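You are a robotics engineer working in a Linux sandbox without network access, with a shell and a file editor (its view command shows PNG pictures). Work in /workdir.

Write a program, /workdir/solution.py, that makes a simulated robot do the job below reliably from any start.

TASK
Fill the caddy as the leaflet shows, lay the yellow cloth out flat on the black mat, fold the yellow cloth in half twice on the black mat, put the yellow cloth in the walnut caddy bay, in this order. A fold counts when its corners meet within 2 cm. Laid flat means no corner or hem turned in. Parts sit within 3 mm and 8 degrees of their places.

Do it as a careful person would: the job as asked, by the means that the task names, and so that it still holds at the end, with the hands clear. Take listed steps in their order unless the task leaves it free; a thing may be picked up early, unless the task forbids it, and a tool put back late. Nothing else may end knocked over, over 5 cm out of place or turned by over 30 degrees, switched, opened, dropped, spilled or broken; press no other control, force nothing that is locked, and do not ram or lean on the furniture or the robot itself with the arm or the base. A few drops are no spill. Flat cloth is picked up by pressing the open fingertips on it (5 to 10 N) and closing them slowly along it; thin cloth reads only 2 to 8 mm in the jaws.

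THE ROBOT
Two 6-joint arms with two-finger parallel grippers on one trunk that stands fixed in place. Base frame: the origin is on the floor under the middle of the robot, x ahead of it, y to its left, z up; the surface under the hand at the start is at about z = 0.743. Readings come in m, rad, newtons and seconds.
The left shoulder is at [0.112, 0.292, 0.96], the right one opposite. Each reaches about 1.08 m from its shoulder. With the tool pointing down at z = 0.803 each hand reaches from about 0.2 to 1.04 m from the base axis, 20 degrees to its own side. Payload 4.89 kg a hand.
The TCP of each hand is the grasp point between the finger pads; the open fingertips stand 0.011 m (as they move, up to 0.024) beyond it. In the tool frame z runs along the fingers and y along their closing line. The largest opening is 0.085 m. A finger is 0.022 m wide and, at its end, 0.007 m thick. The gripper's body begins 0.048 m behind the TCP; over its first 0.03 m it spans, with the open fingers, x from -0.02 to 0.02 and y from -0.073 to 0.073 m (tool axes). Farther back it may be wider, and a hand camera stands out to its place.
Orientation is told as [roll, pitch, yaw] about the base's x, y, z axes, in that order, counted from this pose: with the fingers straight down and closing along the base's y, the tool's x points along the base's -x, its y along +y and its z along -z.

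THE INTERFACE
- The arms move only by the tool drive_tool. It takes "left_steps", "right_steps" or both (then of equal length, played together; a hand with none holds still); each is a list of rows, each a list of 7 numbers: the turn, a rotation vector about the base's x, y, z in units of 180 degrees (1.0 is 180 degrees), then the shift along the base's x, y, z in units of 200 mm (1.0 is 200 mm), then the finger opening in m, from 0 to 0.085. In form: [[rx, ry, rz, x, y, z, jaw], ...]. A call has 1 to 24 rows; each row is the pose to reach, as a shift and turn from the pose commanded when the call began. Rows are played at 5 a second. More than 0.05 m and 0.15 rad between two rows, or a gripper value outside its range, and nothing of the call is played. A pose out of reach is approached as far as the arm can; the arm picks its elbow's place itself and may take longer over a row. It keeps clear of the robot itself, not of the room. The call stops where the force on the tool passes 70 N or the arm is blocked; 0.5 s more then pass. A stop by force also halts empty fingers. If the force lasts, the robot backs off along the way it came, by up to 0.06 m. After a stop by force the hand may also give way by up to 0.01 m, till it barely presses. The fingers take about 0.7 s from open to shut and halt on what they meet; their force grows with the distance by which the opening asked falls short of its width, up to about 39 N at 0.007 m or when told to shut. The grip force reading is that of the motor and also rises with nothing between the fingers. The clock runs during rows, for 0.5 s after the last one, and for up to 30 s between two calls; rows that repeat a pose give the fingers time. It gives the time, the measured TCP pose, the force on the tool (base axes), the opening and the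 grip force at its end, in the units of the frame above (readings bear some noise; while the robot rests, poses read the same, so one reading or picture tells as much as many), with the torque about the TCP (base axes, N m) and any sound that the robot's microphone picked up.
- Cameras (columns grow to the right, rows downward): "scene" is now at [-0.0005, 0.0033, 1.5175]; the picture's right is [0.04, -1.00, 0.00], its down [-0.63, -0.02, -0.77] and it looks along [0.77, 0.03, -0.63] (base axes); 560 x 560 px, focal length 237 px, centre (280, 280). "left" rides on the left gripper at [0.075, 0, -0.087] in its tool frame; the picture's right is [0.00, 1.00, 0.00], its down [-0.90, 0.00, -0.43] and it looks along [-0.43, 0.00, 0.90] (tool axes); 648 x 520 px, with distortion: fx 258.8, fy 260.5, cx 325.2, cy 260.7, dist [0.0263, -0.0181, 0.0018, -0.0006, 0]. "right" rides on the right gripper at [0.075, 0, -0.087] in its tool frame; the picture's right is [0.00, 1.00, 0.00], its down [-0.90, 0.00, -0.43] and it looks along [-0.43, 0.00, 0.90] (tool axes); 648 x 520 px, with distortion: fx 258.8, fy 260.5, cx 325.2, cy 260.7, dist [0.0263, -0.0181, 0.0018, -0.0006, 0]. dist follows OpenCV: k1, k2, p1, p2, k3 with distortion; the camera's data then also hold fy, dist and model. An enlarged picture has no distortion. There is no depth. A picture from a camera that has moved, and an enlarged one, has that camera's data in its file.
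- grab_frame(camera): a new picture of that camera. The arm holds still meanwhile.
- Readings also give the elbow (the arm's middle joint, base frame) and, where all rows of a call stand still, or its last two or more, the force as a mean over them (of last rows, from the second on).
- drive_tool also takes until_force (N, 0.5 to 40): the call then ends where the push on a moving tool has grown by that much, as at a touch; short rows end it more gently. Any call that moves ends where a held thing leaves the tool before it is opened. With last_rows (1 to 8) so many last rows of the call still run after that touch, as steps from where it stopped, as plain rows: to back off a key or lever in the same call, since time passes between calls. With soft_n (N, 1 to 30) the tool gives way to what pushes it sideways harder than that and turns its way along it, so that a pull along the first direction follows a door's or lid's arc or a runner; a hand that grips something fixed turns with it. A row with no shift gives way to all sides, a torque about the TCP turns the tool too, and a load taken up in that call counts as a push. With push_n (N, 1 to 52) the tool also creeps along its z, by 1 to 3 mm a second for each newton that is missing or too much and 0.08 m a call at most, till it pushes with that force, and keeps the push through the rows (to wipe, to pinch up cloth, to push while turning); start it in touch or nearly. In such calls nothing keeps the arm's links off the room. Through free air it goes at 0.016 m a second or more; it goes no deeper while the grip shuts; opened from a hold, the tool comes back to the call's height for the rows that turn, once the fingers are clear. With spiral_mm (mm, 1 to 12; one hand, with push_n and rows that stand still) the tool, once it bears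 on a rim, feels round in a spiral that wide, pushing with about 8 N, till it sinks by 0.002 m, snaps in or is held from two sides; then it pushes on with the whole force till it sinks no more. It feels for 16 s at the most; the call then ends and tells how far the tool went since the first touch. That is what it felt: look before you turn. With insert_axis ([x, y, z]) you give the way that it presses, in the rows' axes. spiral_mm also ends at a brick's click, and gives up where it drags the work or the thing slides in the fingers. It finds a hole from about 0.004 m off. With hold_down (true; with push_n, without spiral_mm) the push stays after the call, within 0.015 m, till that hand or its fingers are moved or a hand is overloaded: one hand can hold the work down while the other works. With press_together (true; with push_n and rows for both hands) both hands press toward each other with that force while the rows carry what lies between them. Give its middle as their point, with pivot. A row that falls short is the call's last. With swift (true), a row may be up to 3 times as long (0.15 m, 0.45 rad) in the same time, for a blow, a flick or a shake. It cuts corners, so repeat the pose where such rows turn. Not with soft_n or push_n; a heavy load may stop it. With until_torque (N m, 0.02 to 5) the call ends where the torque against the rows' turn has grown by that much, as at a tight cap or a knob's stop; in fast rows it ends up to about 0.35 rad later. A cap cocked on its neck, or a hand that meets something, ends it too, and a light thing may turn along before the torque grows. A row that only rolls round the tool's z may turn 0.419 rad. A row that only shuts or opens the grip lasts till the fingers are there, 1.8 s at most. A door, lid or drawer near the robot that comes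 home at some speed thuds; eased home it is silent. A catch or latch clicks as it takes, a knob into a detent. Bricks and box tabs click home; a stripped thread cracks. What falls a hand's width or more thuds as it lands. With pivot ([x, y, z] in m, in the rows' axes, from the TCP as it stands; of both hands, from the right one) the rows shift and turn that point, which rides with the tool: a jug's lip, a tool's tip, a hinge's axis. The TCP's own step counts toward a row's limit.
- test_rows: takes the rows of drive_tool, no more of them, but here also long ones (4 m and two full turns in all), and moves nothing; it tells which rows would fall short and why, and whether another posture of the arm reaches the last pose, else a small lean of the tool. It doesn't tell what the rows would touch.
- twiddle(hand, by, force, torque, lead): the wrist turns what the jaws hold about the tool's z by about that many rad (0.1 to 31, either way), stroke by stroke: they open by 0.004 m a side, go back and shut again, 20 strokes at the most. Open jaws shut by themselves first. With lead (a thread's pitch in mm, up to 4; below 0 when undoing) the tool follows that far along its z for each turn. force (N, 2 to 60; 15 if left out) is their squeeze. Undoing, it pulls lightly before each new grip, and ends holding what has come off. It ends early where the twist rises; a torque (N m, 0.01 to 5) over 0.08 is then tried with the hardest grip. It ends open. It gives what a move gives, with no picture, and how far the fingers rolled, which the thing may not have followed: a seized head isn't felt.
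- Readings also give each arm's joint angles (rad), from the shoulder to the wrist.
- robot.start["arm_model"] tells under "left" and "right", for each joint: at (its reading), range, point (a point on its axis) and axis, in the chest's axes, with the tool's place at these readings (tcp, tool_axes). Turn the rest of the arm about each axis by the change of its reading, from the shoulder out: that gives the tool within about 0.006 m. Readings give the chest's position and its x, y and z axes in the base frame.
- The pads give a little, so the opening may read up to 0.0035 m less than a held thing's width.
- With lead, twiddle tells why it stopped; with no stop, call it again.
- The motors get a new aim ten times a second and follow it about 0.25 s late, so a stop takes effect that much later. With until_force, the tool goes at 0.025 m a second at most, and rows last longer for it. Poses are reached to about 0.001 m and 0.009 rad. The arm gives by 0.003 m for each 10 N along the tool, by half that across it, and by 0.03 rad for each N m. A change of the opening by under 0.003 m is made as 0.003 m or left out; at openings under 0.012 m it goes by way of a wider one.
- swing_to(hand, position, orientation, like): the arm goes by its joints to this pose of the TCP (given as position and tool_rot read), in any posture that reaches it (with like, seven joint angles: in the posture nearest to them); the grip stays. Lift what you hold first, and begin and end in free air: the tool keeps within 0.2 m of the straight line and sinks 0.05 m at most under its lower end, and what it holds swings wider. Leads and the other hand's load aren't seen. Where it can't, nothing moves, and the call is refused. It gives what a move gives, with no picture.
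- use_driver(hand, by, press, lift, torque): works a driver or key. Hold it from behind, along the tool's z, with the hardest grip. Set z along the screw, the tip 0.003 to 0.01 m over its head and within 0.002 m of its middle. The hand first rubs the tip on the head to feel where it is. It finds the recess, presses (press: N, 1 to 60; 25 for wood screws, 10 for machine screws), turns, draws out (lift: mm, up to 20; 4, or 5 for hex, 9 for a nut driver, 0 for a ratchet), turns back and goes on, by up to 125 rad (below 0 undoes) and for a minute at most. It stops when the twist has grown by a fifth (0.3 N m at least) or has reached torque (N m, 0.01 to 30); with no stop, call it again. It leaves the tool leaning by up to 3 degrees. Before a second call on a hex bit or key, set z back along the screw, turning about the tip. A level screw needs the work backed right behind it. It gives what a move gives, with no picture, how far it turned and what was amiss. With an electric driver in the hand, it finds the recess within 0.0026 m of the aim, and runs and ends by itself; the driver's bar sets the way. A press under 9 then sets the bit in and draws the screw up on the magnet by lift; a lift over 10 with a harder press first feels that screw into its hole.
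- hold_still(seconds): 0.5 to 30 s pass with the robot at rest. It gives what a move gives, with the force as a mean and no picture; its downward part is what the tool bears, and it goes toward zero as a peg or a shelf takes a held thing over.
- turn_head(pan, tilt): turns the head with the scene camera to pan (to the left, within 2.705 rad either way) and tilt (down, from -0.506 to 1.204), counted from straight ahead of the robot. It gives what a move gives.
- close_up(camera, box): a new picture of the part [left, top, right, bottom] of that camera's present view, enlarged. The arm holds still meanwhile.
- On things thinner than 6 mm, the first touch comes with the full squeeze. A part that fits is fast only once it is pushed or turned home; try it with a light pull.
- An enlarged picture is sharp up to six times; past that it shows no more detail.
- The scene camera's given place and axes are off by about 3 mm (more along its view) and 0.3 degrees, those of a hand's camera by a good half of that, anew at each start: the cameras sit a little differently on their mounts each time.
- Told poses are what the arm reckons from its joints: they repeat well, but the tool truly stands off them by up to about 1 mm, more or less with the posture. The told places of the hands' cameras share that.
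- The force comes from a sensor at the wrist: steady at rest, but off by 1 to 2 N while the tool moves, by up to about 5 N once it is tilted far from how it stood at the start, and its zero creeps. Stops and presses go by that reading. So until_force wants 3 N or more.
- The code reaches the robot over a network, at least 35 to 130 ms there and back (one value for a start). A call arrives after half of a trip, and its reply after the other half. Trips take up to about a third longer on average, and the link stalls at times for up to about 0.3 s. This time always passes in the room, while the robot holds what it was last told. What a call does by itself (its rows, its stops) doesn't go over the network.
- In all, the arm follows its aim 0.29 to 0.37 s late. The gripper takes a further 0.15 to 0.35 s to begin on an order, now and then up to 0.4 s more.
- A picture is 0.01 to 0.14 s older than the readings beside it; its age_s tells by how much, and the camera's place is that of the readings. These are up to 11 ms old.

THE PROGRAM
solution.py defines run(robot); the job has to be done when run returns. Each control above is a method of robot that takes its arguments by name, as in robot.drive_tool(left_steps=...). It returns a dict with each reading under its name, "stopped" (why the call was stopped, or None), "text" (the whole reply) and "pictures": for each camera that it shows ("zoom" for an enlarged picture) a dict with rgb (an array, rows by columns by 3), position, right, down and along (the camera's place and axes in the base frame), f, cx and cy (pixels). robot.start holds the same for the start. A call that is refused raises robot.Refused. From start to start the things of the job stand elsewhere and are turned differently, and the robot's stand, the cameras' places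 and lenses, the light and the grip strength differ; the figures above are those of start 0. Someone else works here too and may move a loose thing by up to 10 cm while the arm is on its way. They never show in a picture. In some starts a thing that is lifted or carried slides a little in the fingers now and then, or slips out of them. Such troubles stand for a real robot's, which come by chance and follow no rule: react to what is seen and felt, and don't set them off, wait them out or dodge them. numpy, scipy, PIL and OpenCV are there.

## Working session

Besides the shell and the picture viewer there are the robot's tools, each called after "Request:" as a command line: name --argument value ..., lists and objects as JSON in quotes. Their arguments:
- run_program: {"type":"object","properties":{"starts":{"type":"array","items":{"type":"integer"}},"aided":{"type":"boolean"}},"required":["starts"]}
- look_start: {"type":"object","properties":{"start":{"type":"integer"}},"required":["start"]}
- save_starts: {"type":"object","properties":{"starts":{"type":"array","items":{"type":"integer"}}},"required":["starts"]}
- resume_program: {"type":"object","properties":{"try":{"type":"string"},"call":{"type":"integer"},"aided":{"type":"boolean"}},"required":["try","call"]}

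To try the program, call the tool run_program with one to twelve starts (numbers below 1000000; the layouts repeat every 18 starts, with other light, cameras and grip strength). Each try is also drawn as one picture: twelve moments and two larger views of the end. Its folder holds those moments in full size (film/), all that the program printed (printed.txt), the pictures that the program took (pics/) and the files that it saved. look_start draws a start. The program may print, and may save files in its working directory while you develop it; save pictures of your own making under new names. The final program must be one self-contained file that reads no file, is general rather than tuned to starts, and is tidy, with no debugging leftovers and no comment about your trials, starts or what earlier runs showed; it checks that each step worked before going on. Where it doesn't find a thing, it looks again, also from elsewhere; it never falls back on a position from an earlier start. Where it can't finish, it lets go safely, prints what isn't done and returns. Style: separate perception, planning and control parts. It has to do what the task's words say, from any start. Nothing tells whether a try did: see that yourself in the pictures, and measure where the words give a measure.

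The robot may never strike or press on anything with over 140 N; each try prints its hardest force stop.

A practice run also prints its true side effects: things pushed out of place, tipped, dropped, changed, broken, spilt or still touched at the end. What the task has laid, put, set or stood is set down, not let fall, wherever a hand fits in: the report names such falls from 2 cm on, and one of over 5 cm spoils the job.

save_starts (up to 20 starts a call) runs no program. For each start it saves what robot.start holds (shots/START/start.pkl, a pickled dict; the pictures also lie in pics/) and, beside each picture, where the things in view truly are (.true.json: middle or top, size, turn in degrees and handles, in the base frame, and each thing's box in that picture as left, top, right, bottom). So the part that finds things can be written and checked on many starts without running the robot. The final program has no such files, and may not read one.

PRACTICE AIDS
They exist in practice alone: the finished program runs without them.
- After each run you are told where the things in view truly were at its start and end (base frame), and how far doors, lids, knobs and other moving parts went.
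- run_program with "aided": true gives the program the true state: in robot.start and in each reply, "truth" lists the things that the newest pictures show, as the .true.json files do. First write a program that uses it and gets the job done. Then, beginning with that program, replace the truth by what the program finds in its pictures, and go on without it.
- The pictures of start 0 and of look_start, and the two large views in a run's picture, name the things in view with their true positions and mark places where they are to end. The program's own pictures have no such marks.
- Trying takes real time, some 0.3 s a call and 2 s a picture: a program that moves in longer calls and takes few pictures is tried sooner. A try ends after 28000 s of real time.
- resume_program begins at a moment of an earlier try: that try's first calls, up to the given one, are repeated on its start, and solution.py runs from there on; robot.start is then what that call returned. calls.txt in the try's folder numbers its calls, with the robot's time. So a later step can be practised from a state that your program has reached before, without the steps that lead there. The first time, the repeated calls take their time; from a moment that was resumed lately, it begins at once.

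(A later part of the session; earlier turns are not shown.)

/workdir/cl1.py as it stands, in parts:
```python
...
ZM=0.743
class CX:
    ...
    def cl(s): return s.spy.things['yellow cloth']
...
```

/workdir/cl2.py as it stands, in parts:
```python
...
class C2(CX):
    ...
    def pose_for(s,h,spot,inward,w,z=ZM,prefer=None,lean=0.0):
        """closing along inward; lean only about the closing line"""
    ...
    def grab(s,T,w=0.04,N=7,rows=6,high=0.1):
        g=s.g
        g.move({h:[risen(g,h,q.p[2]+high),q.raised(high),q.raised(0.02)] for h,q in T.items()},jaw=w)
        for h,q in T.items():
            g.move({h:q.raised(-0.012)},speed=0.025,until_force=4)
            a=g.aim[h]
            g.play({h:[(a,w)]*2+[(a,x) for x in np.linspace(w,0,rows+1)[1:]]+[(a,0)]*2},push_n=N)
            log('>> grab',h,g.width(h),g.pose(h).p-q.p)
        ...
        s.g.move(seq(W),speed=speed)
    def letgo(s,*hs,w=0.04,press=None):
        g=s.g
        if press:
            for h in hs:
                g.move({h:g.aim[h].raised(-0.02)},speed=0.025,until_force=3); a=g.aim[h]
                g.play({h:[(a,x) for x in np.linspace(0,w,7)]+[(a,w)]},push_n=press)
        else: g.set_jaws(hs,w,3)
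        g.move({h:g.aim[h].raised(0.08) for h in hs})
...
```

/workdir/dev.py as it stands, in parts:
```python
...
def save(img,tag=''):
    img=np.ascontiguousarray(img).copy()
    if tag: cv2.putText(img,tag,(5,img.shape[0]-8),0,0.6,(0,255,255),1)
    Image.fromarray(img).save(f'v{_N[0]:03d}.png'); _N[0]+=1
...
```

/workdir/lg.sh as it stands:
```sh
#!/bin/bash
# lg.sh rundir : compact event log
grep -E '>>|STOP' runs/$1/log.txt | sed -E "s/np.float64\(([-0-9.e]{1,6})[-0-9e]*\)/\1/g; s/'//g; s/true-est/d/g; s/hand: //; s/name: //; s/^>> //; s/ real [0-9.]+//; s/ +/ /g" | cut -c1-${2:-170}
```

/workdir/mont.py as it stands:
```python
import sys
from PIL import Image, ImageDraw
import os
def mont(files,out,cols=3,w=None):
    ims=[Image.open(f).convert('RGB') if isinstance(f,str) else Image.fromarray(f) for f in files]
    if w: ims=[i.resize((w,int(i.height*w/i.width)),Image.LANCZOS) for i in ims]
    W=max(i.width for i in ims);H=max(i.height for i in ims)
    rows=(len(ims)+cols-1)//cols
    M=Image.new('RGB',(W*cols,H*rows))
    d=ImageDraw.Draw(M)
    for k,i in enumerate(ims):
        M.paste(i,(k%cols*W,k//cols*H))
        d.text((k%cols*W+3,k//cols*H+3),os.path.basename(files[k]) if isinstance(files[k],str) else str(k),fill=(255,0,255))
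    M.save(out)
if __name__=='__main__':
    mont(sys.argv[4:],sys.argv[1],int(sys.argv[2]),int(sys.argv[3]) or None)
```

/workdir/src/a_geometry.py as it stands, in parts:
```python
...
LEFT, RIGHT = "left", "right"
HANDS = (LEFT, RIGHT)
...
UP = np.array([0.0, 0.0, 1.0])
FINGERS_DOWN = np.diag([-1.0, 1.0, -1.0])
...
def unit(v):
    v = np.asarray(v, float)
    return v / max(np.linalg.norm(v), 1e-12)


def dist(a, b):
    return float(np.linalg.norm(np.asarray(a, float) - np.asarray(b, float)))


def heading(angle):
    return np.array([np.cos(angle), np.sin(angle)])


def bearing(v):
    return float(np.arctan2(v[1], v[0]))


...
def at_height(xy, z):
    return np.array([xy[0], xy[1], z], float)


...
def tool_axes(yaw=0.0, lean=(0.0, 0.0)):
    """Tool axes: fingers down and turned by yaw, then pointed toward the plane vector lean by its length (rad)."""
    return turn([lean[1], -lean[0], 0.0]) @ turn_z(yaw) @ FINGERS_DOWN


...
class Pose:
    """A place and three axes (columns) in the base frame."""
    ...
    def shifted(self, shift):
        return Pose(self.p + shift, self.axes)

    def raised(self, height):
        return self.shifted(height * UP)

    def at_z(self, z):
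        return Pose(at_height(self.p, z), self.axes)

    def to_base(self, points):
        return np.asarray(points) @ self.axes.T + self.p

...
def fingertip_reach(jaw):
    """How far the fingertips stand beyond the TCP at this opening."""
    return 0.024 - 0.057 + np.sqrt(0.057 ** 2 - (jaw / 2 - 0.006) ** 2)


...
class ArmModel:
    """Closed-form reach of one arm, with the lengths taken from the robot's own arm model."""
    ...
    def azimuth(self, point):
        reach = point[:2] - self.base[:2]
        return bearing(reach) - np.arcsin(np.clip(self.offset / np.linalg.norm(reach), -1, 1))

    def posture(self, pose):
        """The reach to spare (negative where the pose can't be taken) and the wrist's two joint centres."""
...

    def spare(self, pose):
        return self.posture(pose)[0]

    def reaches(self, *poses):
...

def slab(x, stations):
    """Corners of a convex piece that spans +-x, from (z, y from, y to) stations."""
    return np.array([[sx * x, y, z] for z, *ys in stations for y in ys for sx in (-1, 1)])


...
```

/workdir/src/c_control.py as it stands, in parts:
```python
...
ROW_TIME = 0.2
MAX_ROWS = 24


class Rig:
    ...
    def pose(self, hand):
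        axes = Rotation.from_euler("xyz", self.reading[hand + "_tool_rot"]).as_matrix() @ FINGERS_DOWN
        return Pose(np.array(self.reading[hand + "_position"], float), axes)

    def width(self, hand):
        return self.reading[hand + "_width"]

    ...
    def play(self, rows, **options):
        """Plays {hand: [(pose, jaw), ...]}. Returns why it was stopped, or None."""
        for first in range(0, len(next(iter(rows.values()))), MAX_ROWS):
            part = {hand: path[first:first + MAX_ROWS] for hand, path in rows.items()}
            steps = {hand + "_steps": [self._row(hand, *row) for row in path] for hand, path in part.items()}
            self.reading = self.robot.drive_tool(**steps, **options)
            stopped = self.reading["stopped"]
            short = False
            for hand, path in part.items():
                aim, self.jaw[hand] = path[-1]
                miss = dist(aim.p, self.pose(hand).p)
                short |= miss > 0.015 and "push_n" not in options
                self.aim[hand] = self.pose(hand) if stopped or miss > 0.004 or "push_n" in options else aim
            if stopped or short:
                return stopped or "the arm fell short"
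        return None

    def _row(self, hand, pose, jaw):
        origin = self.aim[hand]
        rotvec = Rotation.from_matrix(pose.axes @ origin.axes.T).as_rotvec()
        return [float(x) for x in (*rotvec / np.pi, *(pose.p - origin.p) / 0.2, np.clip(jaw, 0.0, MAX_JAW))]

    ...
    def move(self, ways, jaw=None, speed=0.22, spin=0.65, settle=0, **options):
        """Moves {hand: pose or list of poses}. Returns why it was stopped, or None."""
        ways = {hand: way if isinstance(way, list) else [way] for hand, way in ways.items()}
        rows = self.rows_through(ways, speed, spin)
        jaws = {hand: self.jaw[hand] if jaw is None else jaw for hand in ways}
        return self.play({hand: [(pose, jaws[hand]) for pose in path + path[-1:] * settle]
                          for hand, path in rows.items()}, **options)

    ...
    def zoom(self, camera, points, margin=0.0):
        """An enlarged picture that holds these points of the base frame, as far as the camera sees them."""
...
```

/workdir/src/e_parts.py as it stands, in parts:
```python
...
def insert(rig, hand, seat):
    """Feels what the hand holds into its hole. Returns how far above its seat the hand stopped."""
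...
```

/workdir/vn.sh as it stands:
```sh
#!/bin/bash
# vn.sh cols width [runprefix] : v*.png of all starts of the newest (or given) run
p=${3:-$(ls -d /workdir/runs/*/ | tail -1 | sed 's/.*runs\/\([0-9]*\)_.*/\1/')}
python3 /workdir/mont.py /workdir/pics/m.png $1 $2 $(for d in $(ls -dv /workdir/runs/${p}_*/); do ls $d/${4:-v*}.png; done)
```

View /workdir/runs/015_start12/film.png

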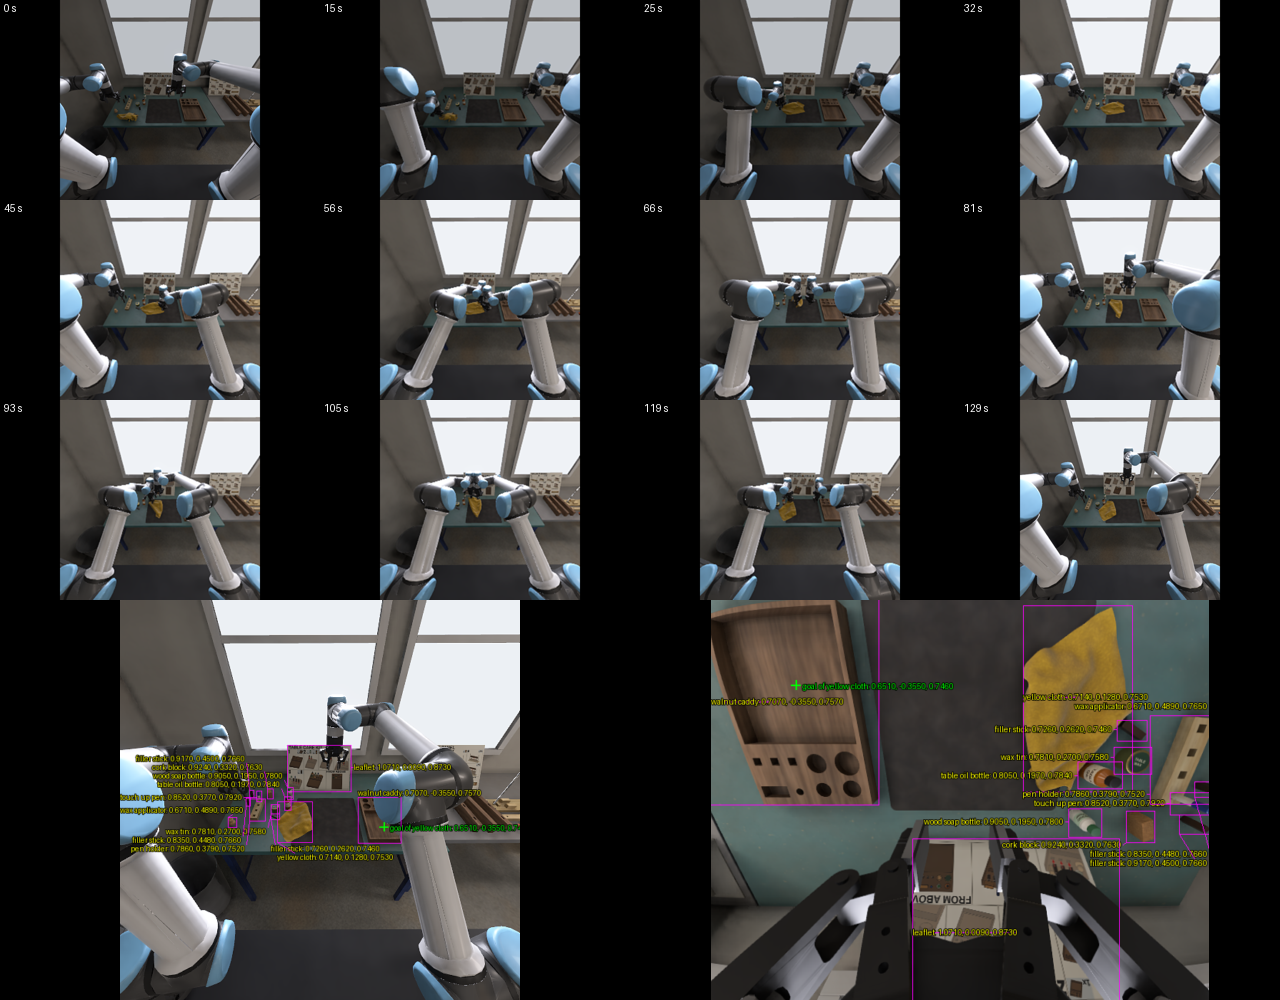

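```bash
cd /workdir; python3 - <<'E'
import re
p='src/a_geometry.py'; s=open(p).read()
s=s.replace('''    def spare(self, pose):
        return self.posture(pose)[0]
''','''    def capsules(self, pose, jaw):
        """The forearm, the wrist and the hand as rows of two end points and a radius."""
        _, centre, first = self.posture(pose)
        normal = at_height(heading(self.azimuth(centre) + np.pi / 2), 0) * np.sign(self.offset)
        second = first + abs(self.offset) * normal
        span = max(dist(first, self.base), 1e-3)
        along = (span ** 2 + self.upper ** 2 - self.fore ** 2) / (2 * span)
        line = unit(first - self.base)
        elbow = self.base + line * along + unit(UP - line * line[2]) * np.sqrt(max(self.upper ** 2 - along ** 2, 0.0))
        link = unit(centre - second)
        arm = [(elbow, elbow + 0.15 * normal, 0.062), (elbow, first, 0.043), (first - 0.015 * normal, second, 0.044),
               (second - 0.015 * link, centre, 0.044)]
        tip, half = fingertip_reach(jaw), jaw / 2 + 0.004
        hand = [((0, 0, -self.hand - 0.02), (0, 0, -0.1), 0.044), ((0.083, 0, -0.1), (0.04, 0, -0.13), 0.031),
                ((-0.045, 0, -0.1), (-0.045, 0, -0.145), 0.02), ((0, -0.04 - half / 3, -0.07), (0, 0.04 + half / 3, -0.07), 0.025),
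                ((0, half, tip - 0.008), (0, half + 0.008, -0.06), 0.014), ((0, -half, tip - 0.008), (0, -half - 0.008, -0.06), 0.014)]
        return np.array([[*a, *b, r] for a, b, r in arm] + [[*pose.to_base(a), *pose.to_base(b), r] for a, b, r in hand])

    def spare(self, pose):
        return self.posture(pose)[0]
''')
s=s.replace('''def slab(x, stations):''','''def capsule_gap(first, second):
    """The least gap between two sets of capsules."""
    a, b = first[:, None, 0:3], second[None, :, 0:3]
    u, v = first[:, None, 3:6] - a, second[None, :, 3:6] - b
    uu, uv, vv, uw, vw = (np.sum(p * q, -1) for p, q in ((u, u), (u, v), (v, v), (u, a - b), (v, a - b)))
    s = np.clip((uv * vw - vv * uw) / np.maximum(uu * vv - uv ** 2, 1e-12), 0, 1)
    t = np.clip((uv * s + vw) / np.maximum(vv, 1e-12), 0, 1)
    s = np.clip((uv * t - uw) / np.maximum(uu, 1e-12), 0, 1)
    gaps = np.linalg.norm(a + s[..., None] * u - b - t[..., None] * v, axis=-1)
    return float(np.min(gaps - first[:, None, 6] - second[None, :, 6]))


def slab(x, stations):''')
open(p,'w').write(s)
p='src/c_control.py'; s=open(p).read()
s=s.replace('''        """Plays {hand: [(pose, jaw), ...]}. Returns why it was stopped, or None."""
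''','''        """Plays {hand: [(pose, jaw), ...]}. Returns why it was stopped, or None."""
        if self.crowding(rows):
            return "the arms would meet"
''')
s=s.replace('''    def _row(self, hand, pose, jaw):''','''    def gap(self, row):
        """The gap between the arms with the hands of {hand: (pose, jaw)} there and any other where it is."""
        return capsule_gap(*(self.arm[hand].capsules(*row.get(hand, (self.aim[hand], self.jaw[hand]))) for hand in HANDS))

    def crowding(self, rows):
        """Whether these rows bring the arms too near each other."""
        least = min(ARM_GAP, self.gap({}) - 0.003)
        return any(self.gap(dict(zip(rows, row))) < least for row in zip(*rows.values()))

    def _row(self, hand, pose, jaw):''')
s=s.replace('MAX_ROWS = 24\n','MAX_ROWS = 24\nARM_GAP = 0.008\n')
open(p,'w').write(s)
E
cat > t_arm.py <<'E'
from dev import *
st=pickle.load(open('shots/0/start.pkl','rb'))
ch=np.array(st['chest position']); A={h:ArmModel(st['arm_model'][h],ch) for h in HANDS}
def P(p,r): return Pose(np.array(p),Rotation.from_euler('xyz',r).as_matrix()@FINGERS_DOWN)
def gap(l,r,j=0.0): return capsule_gap(A[LEFT].capsules(l,j),A[RIGHT].capsules(r,j))
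if __name__=='__main__':
    print(A[LEFT].capsules(P(st['left_position'],[0,0,0]),0.085)[:4])
    print(gap(P([0.7717, 0.028, 0.9213],[0.036, 0.227, -0.818]),P([0.6888, -0.0888, 0.9514],[0.087, 0.255, 2.572])))
    print(gap(P([0.7956, 0.1387, 0.8854],[-0.007, -0.002, -0.82]),P([0.7782, 0.0225, 0.897],[0.01, 0.017, 0.386]),0.04))
    for d in (0.095,0.11,0.13): print(d,[round(gap(Pose(np.array([x,d/2,0.8]),tool_axes(-np.pi/2)),Pose(np.array([x,-d/2,0.8]),tool_axes(np.pi/2))),3) for x in (0.4,0.6,0.9)])
    for d in (0.09,0.11,0.13):
      for t in (0,0.15,0.25,0.35):
        print(d,t,[round(gap(Pose(np.array([x+d/2,y,0.8]),tool_axes(np.pi,(-t,0))),Pose(np.array([x-d/2,y,0.8]),tool_axes(0,(t,0)))),3) for x in (0.42,0.72) for y in (-0.15,0,0.15)])
E
python3 t_arm.py; grep -E "^#14 " runs/015_start12/log.txt | cut -c600-1200
```

```text
[[0.0099 0.3994 1.3815 0.0668 0.2606 1.3815 0.062 ]
 [0.0099 0.3994 1.3815 0.3598 0.5428 1.2782 0.043 ]
 [0.3541 0.5567 1.2782 0.4106 0.4188 1.2782 0.044 ]
 [0.3967 0.4131 1.2782 0.5031 0.4567 1.2782 0.044 ]]
-0.00889571923225145
-0.008670318440672335
0.095 [-0.035, -0.035, -0.035]
0.11 [-0.02, -0.02, -0.02]
0.13 [0.0, 0.0, 0.0]
0.09 0 [-0.04, -0.04, -0.061, -0.042, -0.055, -0.071]
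0.09 0.15 [-0.009, -0.009, -0.024, -0.009, -0.018, -0.032]
0.09 0.25 [0.012, 0.012, 0.012, 0.012, 0.012, 0.012]
0.09 0.35 [0.034, 0.034, 0.034, 0.034, 0.034, 0.034]
0.11 0 [-0.02, -0.029, -0.055, -0.033, -0.048, -0.068]
0.11 0.15 [0.011, 0.011, -0.007, 0.011, -0.001, -0.013]
0.11 0.25 [0.032, 0.032, 0.032, 0.032, 0.032, 0.032]
0.11 0.35 [0.054, 0.054, 0.054, 0.054, 0.054, 0.054]
0.13 0 [-0.0, -0.02, -0.049, -0.023, -0.041, -0.061]
0.13 0.15 [0.031, 0.031, 0.011, 0.029, 0.016, 0.006]
0.13 0.25 [0.052, 0.052, 0.052, 0.052, 0.052, 0.052]
0.13 0.35 [0.074, 0.074, 0.074, 0.074, 0.074, 0.074]
 (hand on the other arm); the commanded pose is now the measured one'}
```

```bash
cd /workdir; cat > solution.py <<'E'
import sys,os
sys.path.insert(0,'/workdir')
from cl2 import *
def run(robot):
    x=C2(robot); g=x.g; m=x.m
    C=x.C(); c=C[0,:2]
    e1=heading(np.radians(-132)); e2=heading(np.radians(136))   # hems from the corner
    w=0.05; n=e1; spot=c+n*(w/2+0.01)+e2*0.015
    q=x.pose_for(RIGHT,spot,n,w,prefer=2.0)
    view=at_height(spot+e2*0.17,0.83)
    look=tool_axes(bearing(e2),-e2*0.7)
    g.move({LEFT:Pose(view,look)},jaw=0.085)
    box=at_height(spot,0.76)+0.05*np.array([[1,1,1],[-1,-1,-0.6],[1,-1,0],[-1,1,0]])
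    def shot(t): save(g.zoom(LEFT,box).rgb,f'{t} w={g.width(RIGHT)} z={g.pose(RIGHT).p[2]+0-fingertip_reach(g.width(RIGHT)):.4f}')
    log(g.move({RIGHT:[q.raised(0.1),q.raised(0.02)]},jaw=w))
    g.move({RIGHT:q.raised(-0.012)},speed=0.025,until_force=4); shot('touch')
    for a,b in((0.05,0.035),(0.035,0.02),(0.02,0.0)):
        g.play({RIGHT:[(g.aim[RIGHT],j) for j in np.linspace(a,b,4)]+[(g.aim[RIGHT],b)]},push_n=7); shot('close')
    g.move({RIGHT:g.aim[RIGHT].raised(0.03)}); shot('lift')
    x.letgo(RIGHT,w=0.05,press=5); shot('released')
E
```

```text
(no output)
```

Request:
resume_program --try "007_start5" --call 19 --aided true

```text
start 5: the program ran to its end; ended at 81 s after 20 calls; force stops 0; side effects: none; picture: runs/016_start5/film.png
truly, at the start (base frame, m): table oil bottle middle [0.877, 0.402, 0.784], turned 103.0 degrees; wood soap bottle middle [0.802, 0.225, 0.78], turned 101.0 degrees; touch up pen middle [0.813, 0.385, 0.792], turned -90.0 degrees; cork block middle [0.773, 0.515, 0.763], turned -38.0 degrees; wax tin middle [0.672, 0.198, 0.758], turned 164.0 degrees; wax applicator middle [0.784, 0.453, 0.765], turned 18.0 degrees; filler stick middle [0.97, 0.258, 0.766], turned -90.0 degrees; filler stick middle [0.614, 0.299, 0.766], turned -9.0 degrees; filler stick middle [0.726, 0.291, 0.766], turned 147.0 degrees; yellow cloth middle [0.53, 0.382, 0.759], its own corners [[0.479, 0.387, 0.741], [0.525, 0.284, 0.741], [0.463, 0.333, 0.741], [0.551, 0.496, 0.741]], 24% lying open; black mat top [0.662, -0.035, 0.743], turned -90.0 degrees; walnut caddy bay top [0.601, -0.355, 0.746], turned -90.0 degrees; pen holder middle [0.747, 0.385, 0.752], turned -90.0 degrees
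truly, at the end (base frame, m): table oil bottle middle [0.877, 0.402, 0.784], turned 103.0 degrees; wood soap bottle middle [0.802, 0.225, 0.78], turned 101.0 degrees; touch up pen middle [0.813, 0.385, 0.792], turned -90.0 degrees; cork block middle [0.773, 0.515, 0.763], turned -38.0 degrees; wax tin middle [0.672, 0.198, 0.758], turned 164.0 degrees; wax applicator middle [0.784, 0.453, 0.765], turned 18.0 degrees; filler stick middle [0.97, 0.258, 0.766], turned -90.0 degrees; filler stick middle [0.614, 0.299, 0.766], turned -9.0 degrees; filler stick middle [0.726, 0.291, 0.766], turned 147.0 degrees; yellow cloth middle [0.564, 0.002, 0.752], its own corners [[0.72, -0.02, 0.744], [0.522, -0.163, 0.744], [0.589, 0.025, 0.744], [0.532, 0.1, 0.744]], 54% lying open; black mat top [0.662, -0.035, 0.743], turned -90.0 degrees; walnut caddy bay top [0.601, -0.355, 0.746], turned -90.0 degrees; leaflet middle [1.015, -0.05, 0.873], turned -89.0 degrees; pen holder middle [0.747, 0.385, 0.752], turned -90.0 degrees; walnut caddy middle [0.657, -0.355, 0.757], turned -90.0 degrees
```

```bash
cd /workdir; r=$(ls runs | tail -1); ./lg.sh $r; ./vn.sh 3 460
```

```text
#3 drive_tool t=66.2 {until_force: 4} | right n=7 [0.6979, -0.016, 0.7649] [0.003, 0.002, 2.4] w=0.0504 g=0.0 F=[-0.5, 0.0, 2.9] STOP stopped in row 6 (right hand): the f
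#13 drive_tool t=77.0 {until_force: 3} | right n=4 [0.6974, -0.0172, 0.7774] [0.0, 0.002, 2.403] w=0.002 g=34.6 F=[0.0, -0.1, 0.3] STOP stopped in row 4 (right hand): the
```

View /workdir/pics/m.png

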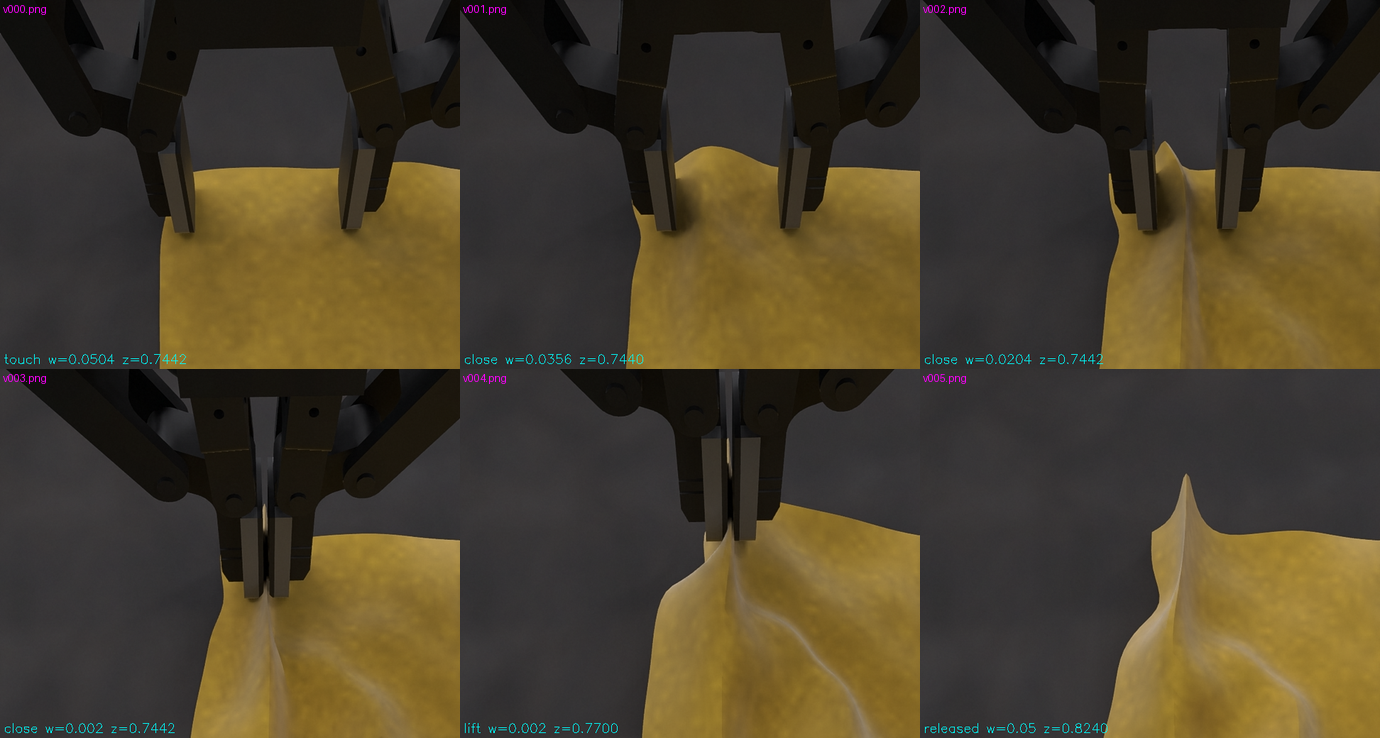

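```bash
cd /workdir; python3 - <<'E'
s=open('cl2.py').read()
s=s.replace("""g.move({h:g.aim[h].raised(-0.02)},speed=0.025,until_force=3); a=g.aim[h]
                g.play({h:[(a,x) for x in np.linspace(0,w,7)]+[(a,w)]},push_n=press)""","""a=g.aim[h]; g.move({h:a.at_z(z+0.002+0.024)},speed=0.05,until_force=10); a=g.aim[h]
                g.play({h:[(a,0)]*3+[(a,x) for x in np.linspace(0,w,9)[1:]]+[(a,w)]*2},push_n=press)""").replace("def letgo(s,*hs,w=0.04,press=None):","def letgo(s,*hs,w=0.04,press=None,z=ZM):")
open('cl2.py','w').write(s)
E
cat > solution.py <<'E'
import sys,os
sys.path.insert(0,'/workdir')
from cl2 import *
def run(robot):
    x=C2(robot); g=x.g; m=x.m
    C=x.C(); c=C[0,:2]
    e1=heading(np.radians(-132)); e2=heading(np.radians(136)); dg=unit(e1+e2)
    spot=c+e1*0.035+e2*0.015
    g.move({LEFT:Pose(at_height(spot+e2*0.17,0.83),tool_axes(bearing(e2),-e2*0.7))},jaw=0.085)
    box=at_height(spot,0.76)+0.055*np.array([[1,1,1],[-1,-1,-0.6],[1,-1,0],[-1,1,0]])
    def shot(t): save(g.zoom(LEFT,box).rgb,f'{t} w={g.width(RIGHT)}'); log('>>',t,x.C()[0])
    for w,n,off in((0.04,e1,e1*0.009+e2*0.014),(0.03,e1,e1*0.009+e2*0.014),(0.02,e1,e1*0.009+e2*0.014),(0.04,dg,dg*0.02)):
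        c=x.C()[0,:2]
        q=x.pose_for(RIGHT,c+n*w/2+off,n,w,prefer=2.0)
        x.grab({RIGHT:q},w,high=0.04)
        g.move({RIGHT:g.aim[RIGHT].raised(0.025)}); shot(f'lift {w}')
        x.letgo(RIGHT,w=w+0.006,press=6); shot('released')
E
```

```text
(no output)
```

Request:
resume_program --try "007_start5" --call 19 --aided true

```text
start 5: the program ran to its end; ended at 134 s after 41 calls; force stops 0; side effects: none; picture: runs/017_start5/film.png
truly, at the start (base frame, m): table oil bottle middle [0.877, 0.402, 0.784], turned 103.0 degrees; wood soap bottle middle [0.802, 0.225, 0.78], turned 101.0 degrees; touch up pen middle [0.813, 0.385, 0.792], turned -90.0 degrees; cork block middle [0.773, 0.515, 0.763], turned -38.0 degrees; wax tin middle [0.672, 0.198, 0.758], turned 164.0 degrees; wax applicator middle [0.784, 0.453, 0.765], turned 18.0 degrees; filler stick middle [0.97, 0.258, 0.766], turned -90.0 degrees; filler stick middle [0.614, 0.299, 0.766], turned -9.0 degrees; filler stick middle [0.726, 0.291, 0.766], turned 147.0 degrees; yellow cloth middle [0.53, 0.382, 0.759], its own corners [[0.479, 0.387, 0.741], [0.525, 0.284, 0.741], [0.463, 0.333, 0.741], [0.551, 0.496, 0.741]], 24% lying open; black mat top [0.662, -0.035, 0.743], turned -90.0 degrees; walnut caddy bay top [0.601, -0.355, 0.746], turned -90.0 degrees; pen holder middle [0.747, 0.385, 0.752], turned -90.0 degrees
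truly, at the end (base frame, m): table oil bottle middle [0.877, 0.402, 0.784], turned 103.0 degrees; wood soap bottle middle [0.802, 0.225, 0.78], turned 101.0 degrees; touch up pen middle [0.813, 0.385, 0.792], turned -90.0 degrees; cork block middle [0.773, 0.515, 0.763], turned -38.0 degrees; wax tin middle [0.672, 0.198, 0.758], turned 164.0 degrees; wax applicator middle [0.784, 0.453, 0.765], turned 18.0 degrees; filler stick middle [0.97, 0.258, 0.766], turned -90.0 degrees; filler stick middle [0.614, 0.299, 0.766], turned -9.0 degrees; yellow cloth middle [0.564, 0.003, 0.752], its own corners [[0.724, -0.02, 0.744], [0.527, -0.167, 0.744], [0.59, 0.025, 0.744], [0.532, 0.1, 0.744]], 55% lying open; black mat top [0.662, -0.035, 0.743], turned -90.0 degrees; walnut caddy bay top [0.601, -0.355, 0.746], turned -90.0 degrees; leaflet middle [1.015, -0.05, 0.873], turned -89.0 degrees; pen holder middle [0.747, 0.385, 0.752], turned -90.0 degrees; walnut caddy middle [0.657, -0.355, 0.757], turned -90.0 degrees
```

```bash
cd /workdir; r=$(ls runs | tail -1); ./lg.sh $r | grep -v 'until_force: 4'; ./vn.sh 4 360
```

```text
grab right 0.002 [0.0002 0.0005 0.0025]
lift 0.04 [ 0.719 -0.017 0.753]
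#7 drive_tool t=72.3 {until_force: 10} | right n=3 [0.7021, -0.0125, 0.7769] [0.0, 0.0, 2.405] w=0.002 g=33.3 F=[-1.6, -0.4, 3.8] STOP stopped in row 3 (right hand): the 
released [ 0.722 -0.014 0.745]
grab right 0.008 [0.0002 0. 0.0032]
#14 drive_tool t=90.3 {} | right n=1 [0.6953, -0.0231, 0.7904] [-0.002, 0.002, 2.407] w=0.0 g=28.5 F=[0.6, 1.0, 0.6] STOP stopped in row 1 (right hand): the held thing le
lift 0.03 [ 0.721 -0.017 0.749]
released [ 0.728 -0.012 0.744]
grab right 0.002 [-0.0003 -0. 0.001 ]
lift 0.02 [ 0.721 -0.02 0.754]
released [ 0.729 -0.011 0.744]
grab right 0.0064 [ 0.0008 -0.0004 0.0029]
lift 0.04 [ 0.696 -0.023 0.748]
released [ 0.724 -0.02 0.744]
```

View /workdir/pics/m.png

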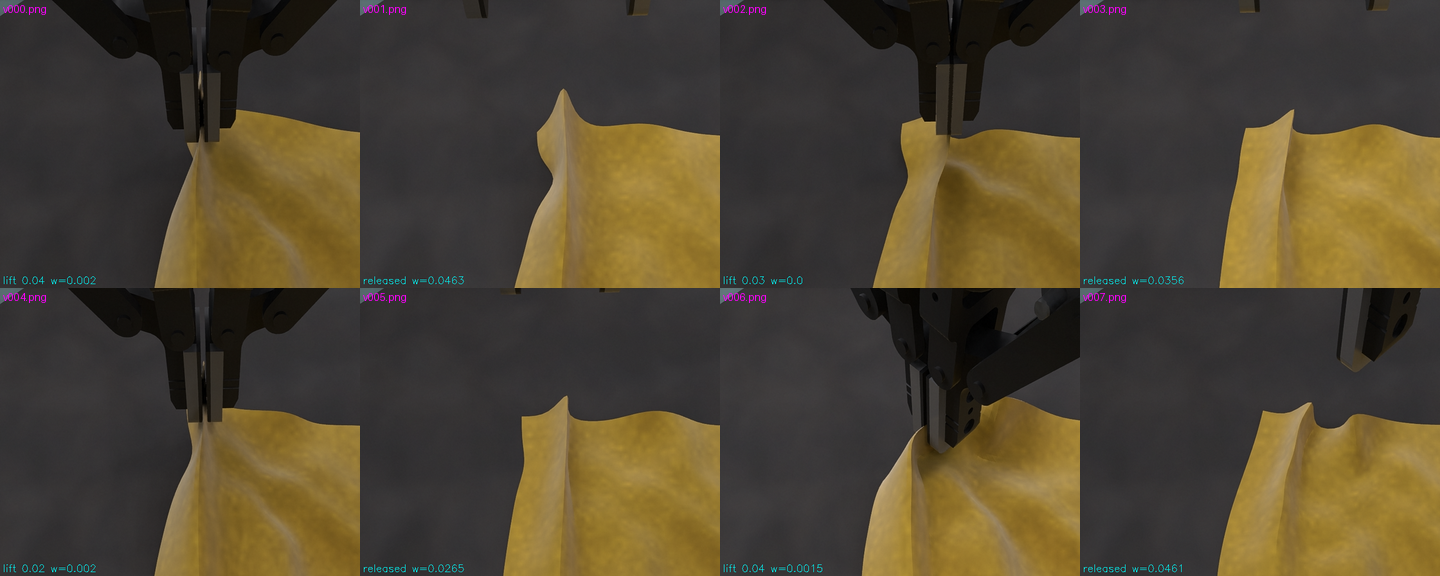

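```bash
cd /workdir; tail -2 runs/016_start5/calls.txt
cat > solution.py <<'E'
import sys,os
sys.path.insert(0,'/workdir')
from cl2 import *
def run(robot):
    x=C2(robot); g=x.g; m=x.m
    c=np.array([0.732,-0.001])
    e1=heading(np.radians(-132)); e2=heading(np.radians(136)); dg=unit(e1+e2)
    spot=c+e1*0.035+e2*0.015
    g.move({LEFT:Pose(at_height(spot+e2*0.17,0.83),tool_axes(bearing(e2),-e2*0.7))},jaw=0.085)
    box=at_height(spot,0.76)+0.055*np.array([[1,1,1],[-1,-1,-0.6],[1,-1,0],[-1,1,0]])
    def shot(t): save(g.zoom(LEFT,box).rgb,f'{t} w={g.width(RIGHT)}'); log('>>',t,x.C()[0],x.cl()['lies_open'])
    def stroke(off,N,far):
        c=x.C()[0,:2]
        q=x.pose_for(RIGHT,c+e1*off+e2*0.013,e1,0.0,prefer=2.0)
        g.move({RIGHT:[q.shifted(at_height(-e1*0.015,0.05)),q.shifted(at_height(-e1*0.012,0.012))]},jaw=0.0)
        g.move({RIGHT:[q.raised(0.005),q.raised(-0.005)]},speed=0.025,until_force=4); shot('touch')
        a=g.aim[RIGHT]
        g.play({RIGHT:[(a,0)]*2+[(a.shifted(at_height(-e1*t,0)),0) for t in np.linspace(0,far,8)]},push_n=N); shot('dragged')
        g.move({RIGHT:g.aim[RIGHT].raised(0.06)}); shot('after')
    stroke(0.0,5,0.045)
    c=x.C()[0,:2]; w=0.04
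    q=x.pose_for(RIGHT,c+e1*(w/2+0.006)+e2*0.014,e1,w,prefer=2.0)
    x.grab({RIGHT:q},w,high=0.04); shot('closed')
    a=g.aim[RIGHT]
    g.move({RIGHT:a.raised(0.04)}); shot('lift')
    g.move({RIGHT:[a.shifted(at_height(-e1*0.02,0.018)),a.shifted(at_height(-e1*0.008,0.012)),a.raised(0.001)]},speed=0.04); shot('down')
    a=g.aim[RIGHT]
    g.play({RIGHT:[(a,0)]*2+[(a.shifted(at_height(-e1*t/2,0)),t) for t in np.linspace(0,0.045,9)[1:]]},push_n=6); shot('opened')
    g.move({RIGHT:g.aim[RIGHT].raised(0.06)}); shot('after')
E
```

```text
38 80.9 s drive_tool
39 81.0 s close_up
```

Request:
resume_program --try "016_start5" --call 39 --aided true

```text
start 5: the program ran to its end; ended at 107 s after 24 calls; force stops 0; side effects: none; picture: runs/018_start5/film.png
truly, at the start (base frame, m): table oil bottle middle [0.877, 0.402, 0.784], turned 103.0 degrees; wood soap bottle middle [0.802, 0.225, 0.78], turned 101.0 degrees; touch up pen middle [0.813, 0.385, 0.792], turned -90.0 degrees; cork block middle [0.773, 0.515, 0.763], turned -38.0 degrees; wax tin middle [0.672, 0.198, 0.758], turned 164.0 degrees; wax applicator middle [0.784, 0.453, 0.765], turned 18.0 degrees; filler stick middle [0.97, 0.258, 0.766], turned -90.0 degrees; filler stick middle [0.614, 0.299, 0.766], turned -9.0 degrees; filler stick middle [0.726, 0.291, 0.766], turned 147.0 degrees; yellow cloth middle [0.53, 0.382, 0.759], its own corners [[0.479, 0.387, 0.741], [0.525, 0.284, 0.741], [0.463, 0.333, 0.741], [0.551, 0.496, 0.741]], 24% lying open; black mat top [0.662, -0.035, 0.743], turned -90.0 degrees; walnut caddy bay top [0.601, -0.355, 0.746], turned -90.0 degrees; pen holder middle [0.747, 0.385, 0.752], turned -90.0 degrees
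truly, at the end (base frame, m): table oil bottle middle [0.877, 0.402, 0.784], turned 103.0 degrees; wood soap bottle middle [0.802, 0.225, 0.78], turned 101.0 degrees; touch up pen middle [0.813, 0.385, 0.792], turned -90.0 degrees; cork block middle [0.773, 0.515, 0.763], turned -38.0 degrees; wax tin middle [0.672, 0.198, 0.758], turned 164.0 degrees; wax applicator middle [0.784, 0.453, 0.765], turned 18.0 degrees; filler stick middle [0.97, 0.258, 0.766], turned -90.0 degrees; filler stick middle [0.726, 0.291, 0.766], turned 147.0 degrees; yellow cloth middle [0.578, 0.009, 0.753], its own corners [[0.753, 0.016, 0.744], [0.564, -0.16, 0.753], [0.589, 0.025, 0.744], [0.532, 0.1, 0.743]], 56% lying open; black mat top [0.662, -0.035, 0.743], turned -90.0 degrees; walnut caddy bay top [0.601, -0.355, 0.746], turned -90.0 degrees; leaflet middle [1.015, -0.05, 0.873], turned -89.0 degrees; pen holder middle [0.747, 0.385, 0.752], turned -90.0 degrees; walnut caddy middle [0.657, -0.355, 0.757], turned -90.0 degrees
```

```bash
cd /workdir; r=$(ls runs | tail -1); ./lg.sh $r | grep -v 'until_force: 4'; ./vn.sh 4 360
```

```text
touch [ 0.719 -0.021 0.743] 0.54
dragged [0.749 0.011 0.743] 0.57
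after [0.747 0.01 0.744] 0.57
grab right 0.002 [ 0.0004 -0.0002 0.0024]
closed [0.738 0. 0.743] 0.55
lift [ 0.737 -0.002 0.77 ] 0.55
down [0.741 0.002 0.743] 0.55
opened [0.753 0.014 0.744] 0.56
after [0.753 0.016 0.744] 0.56
```

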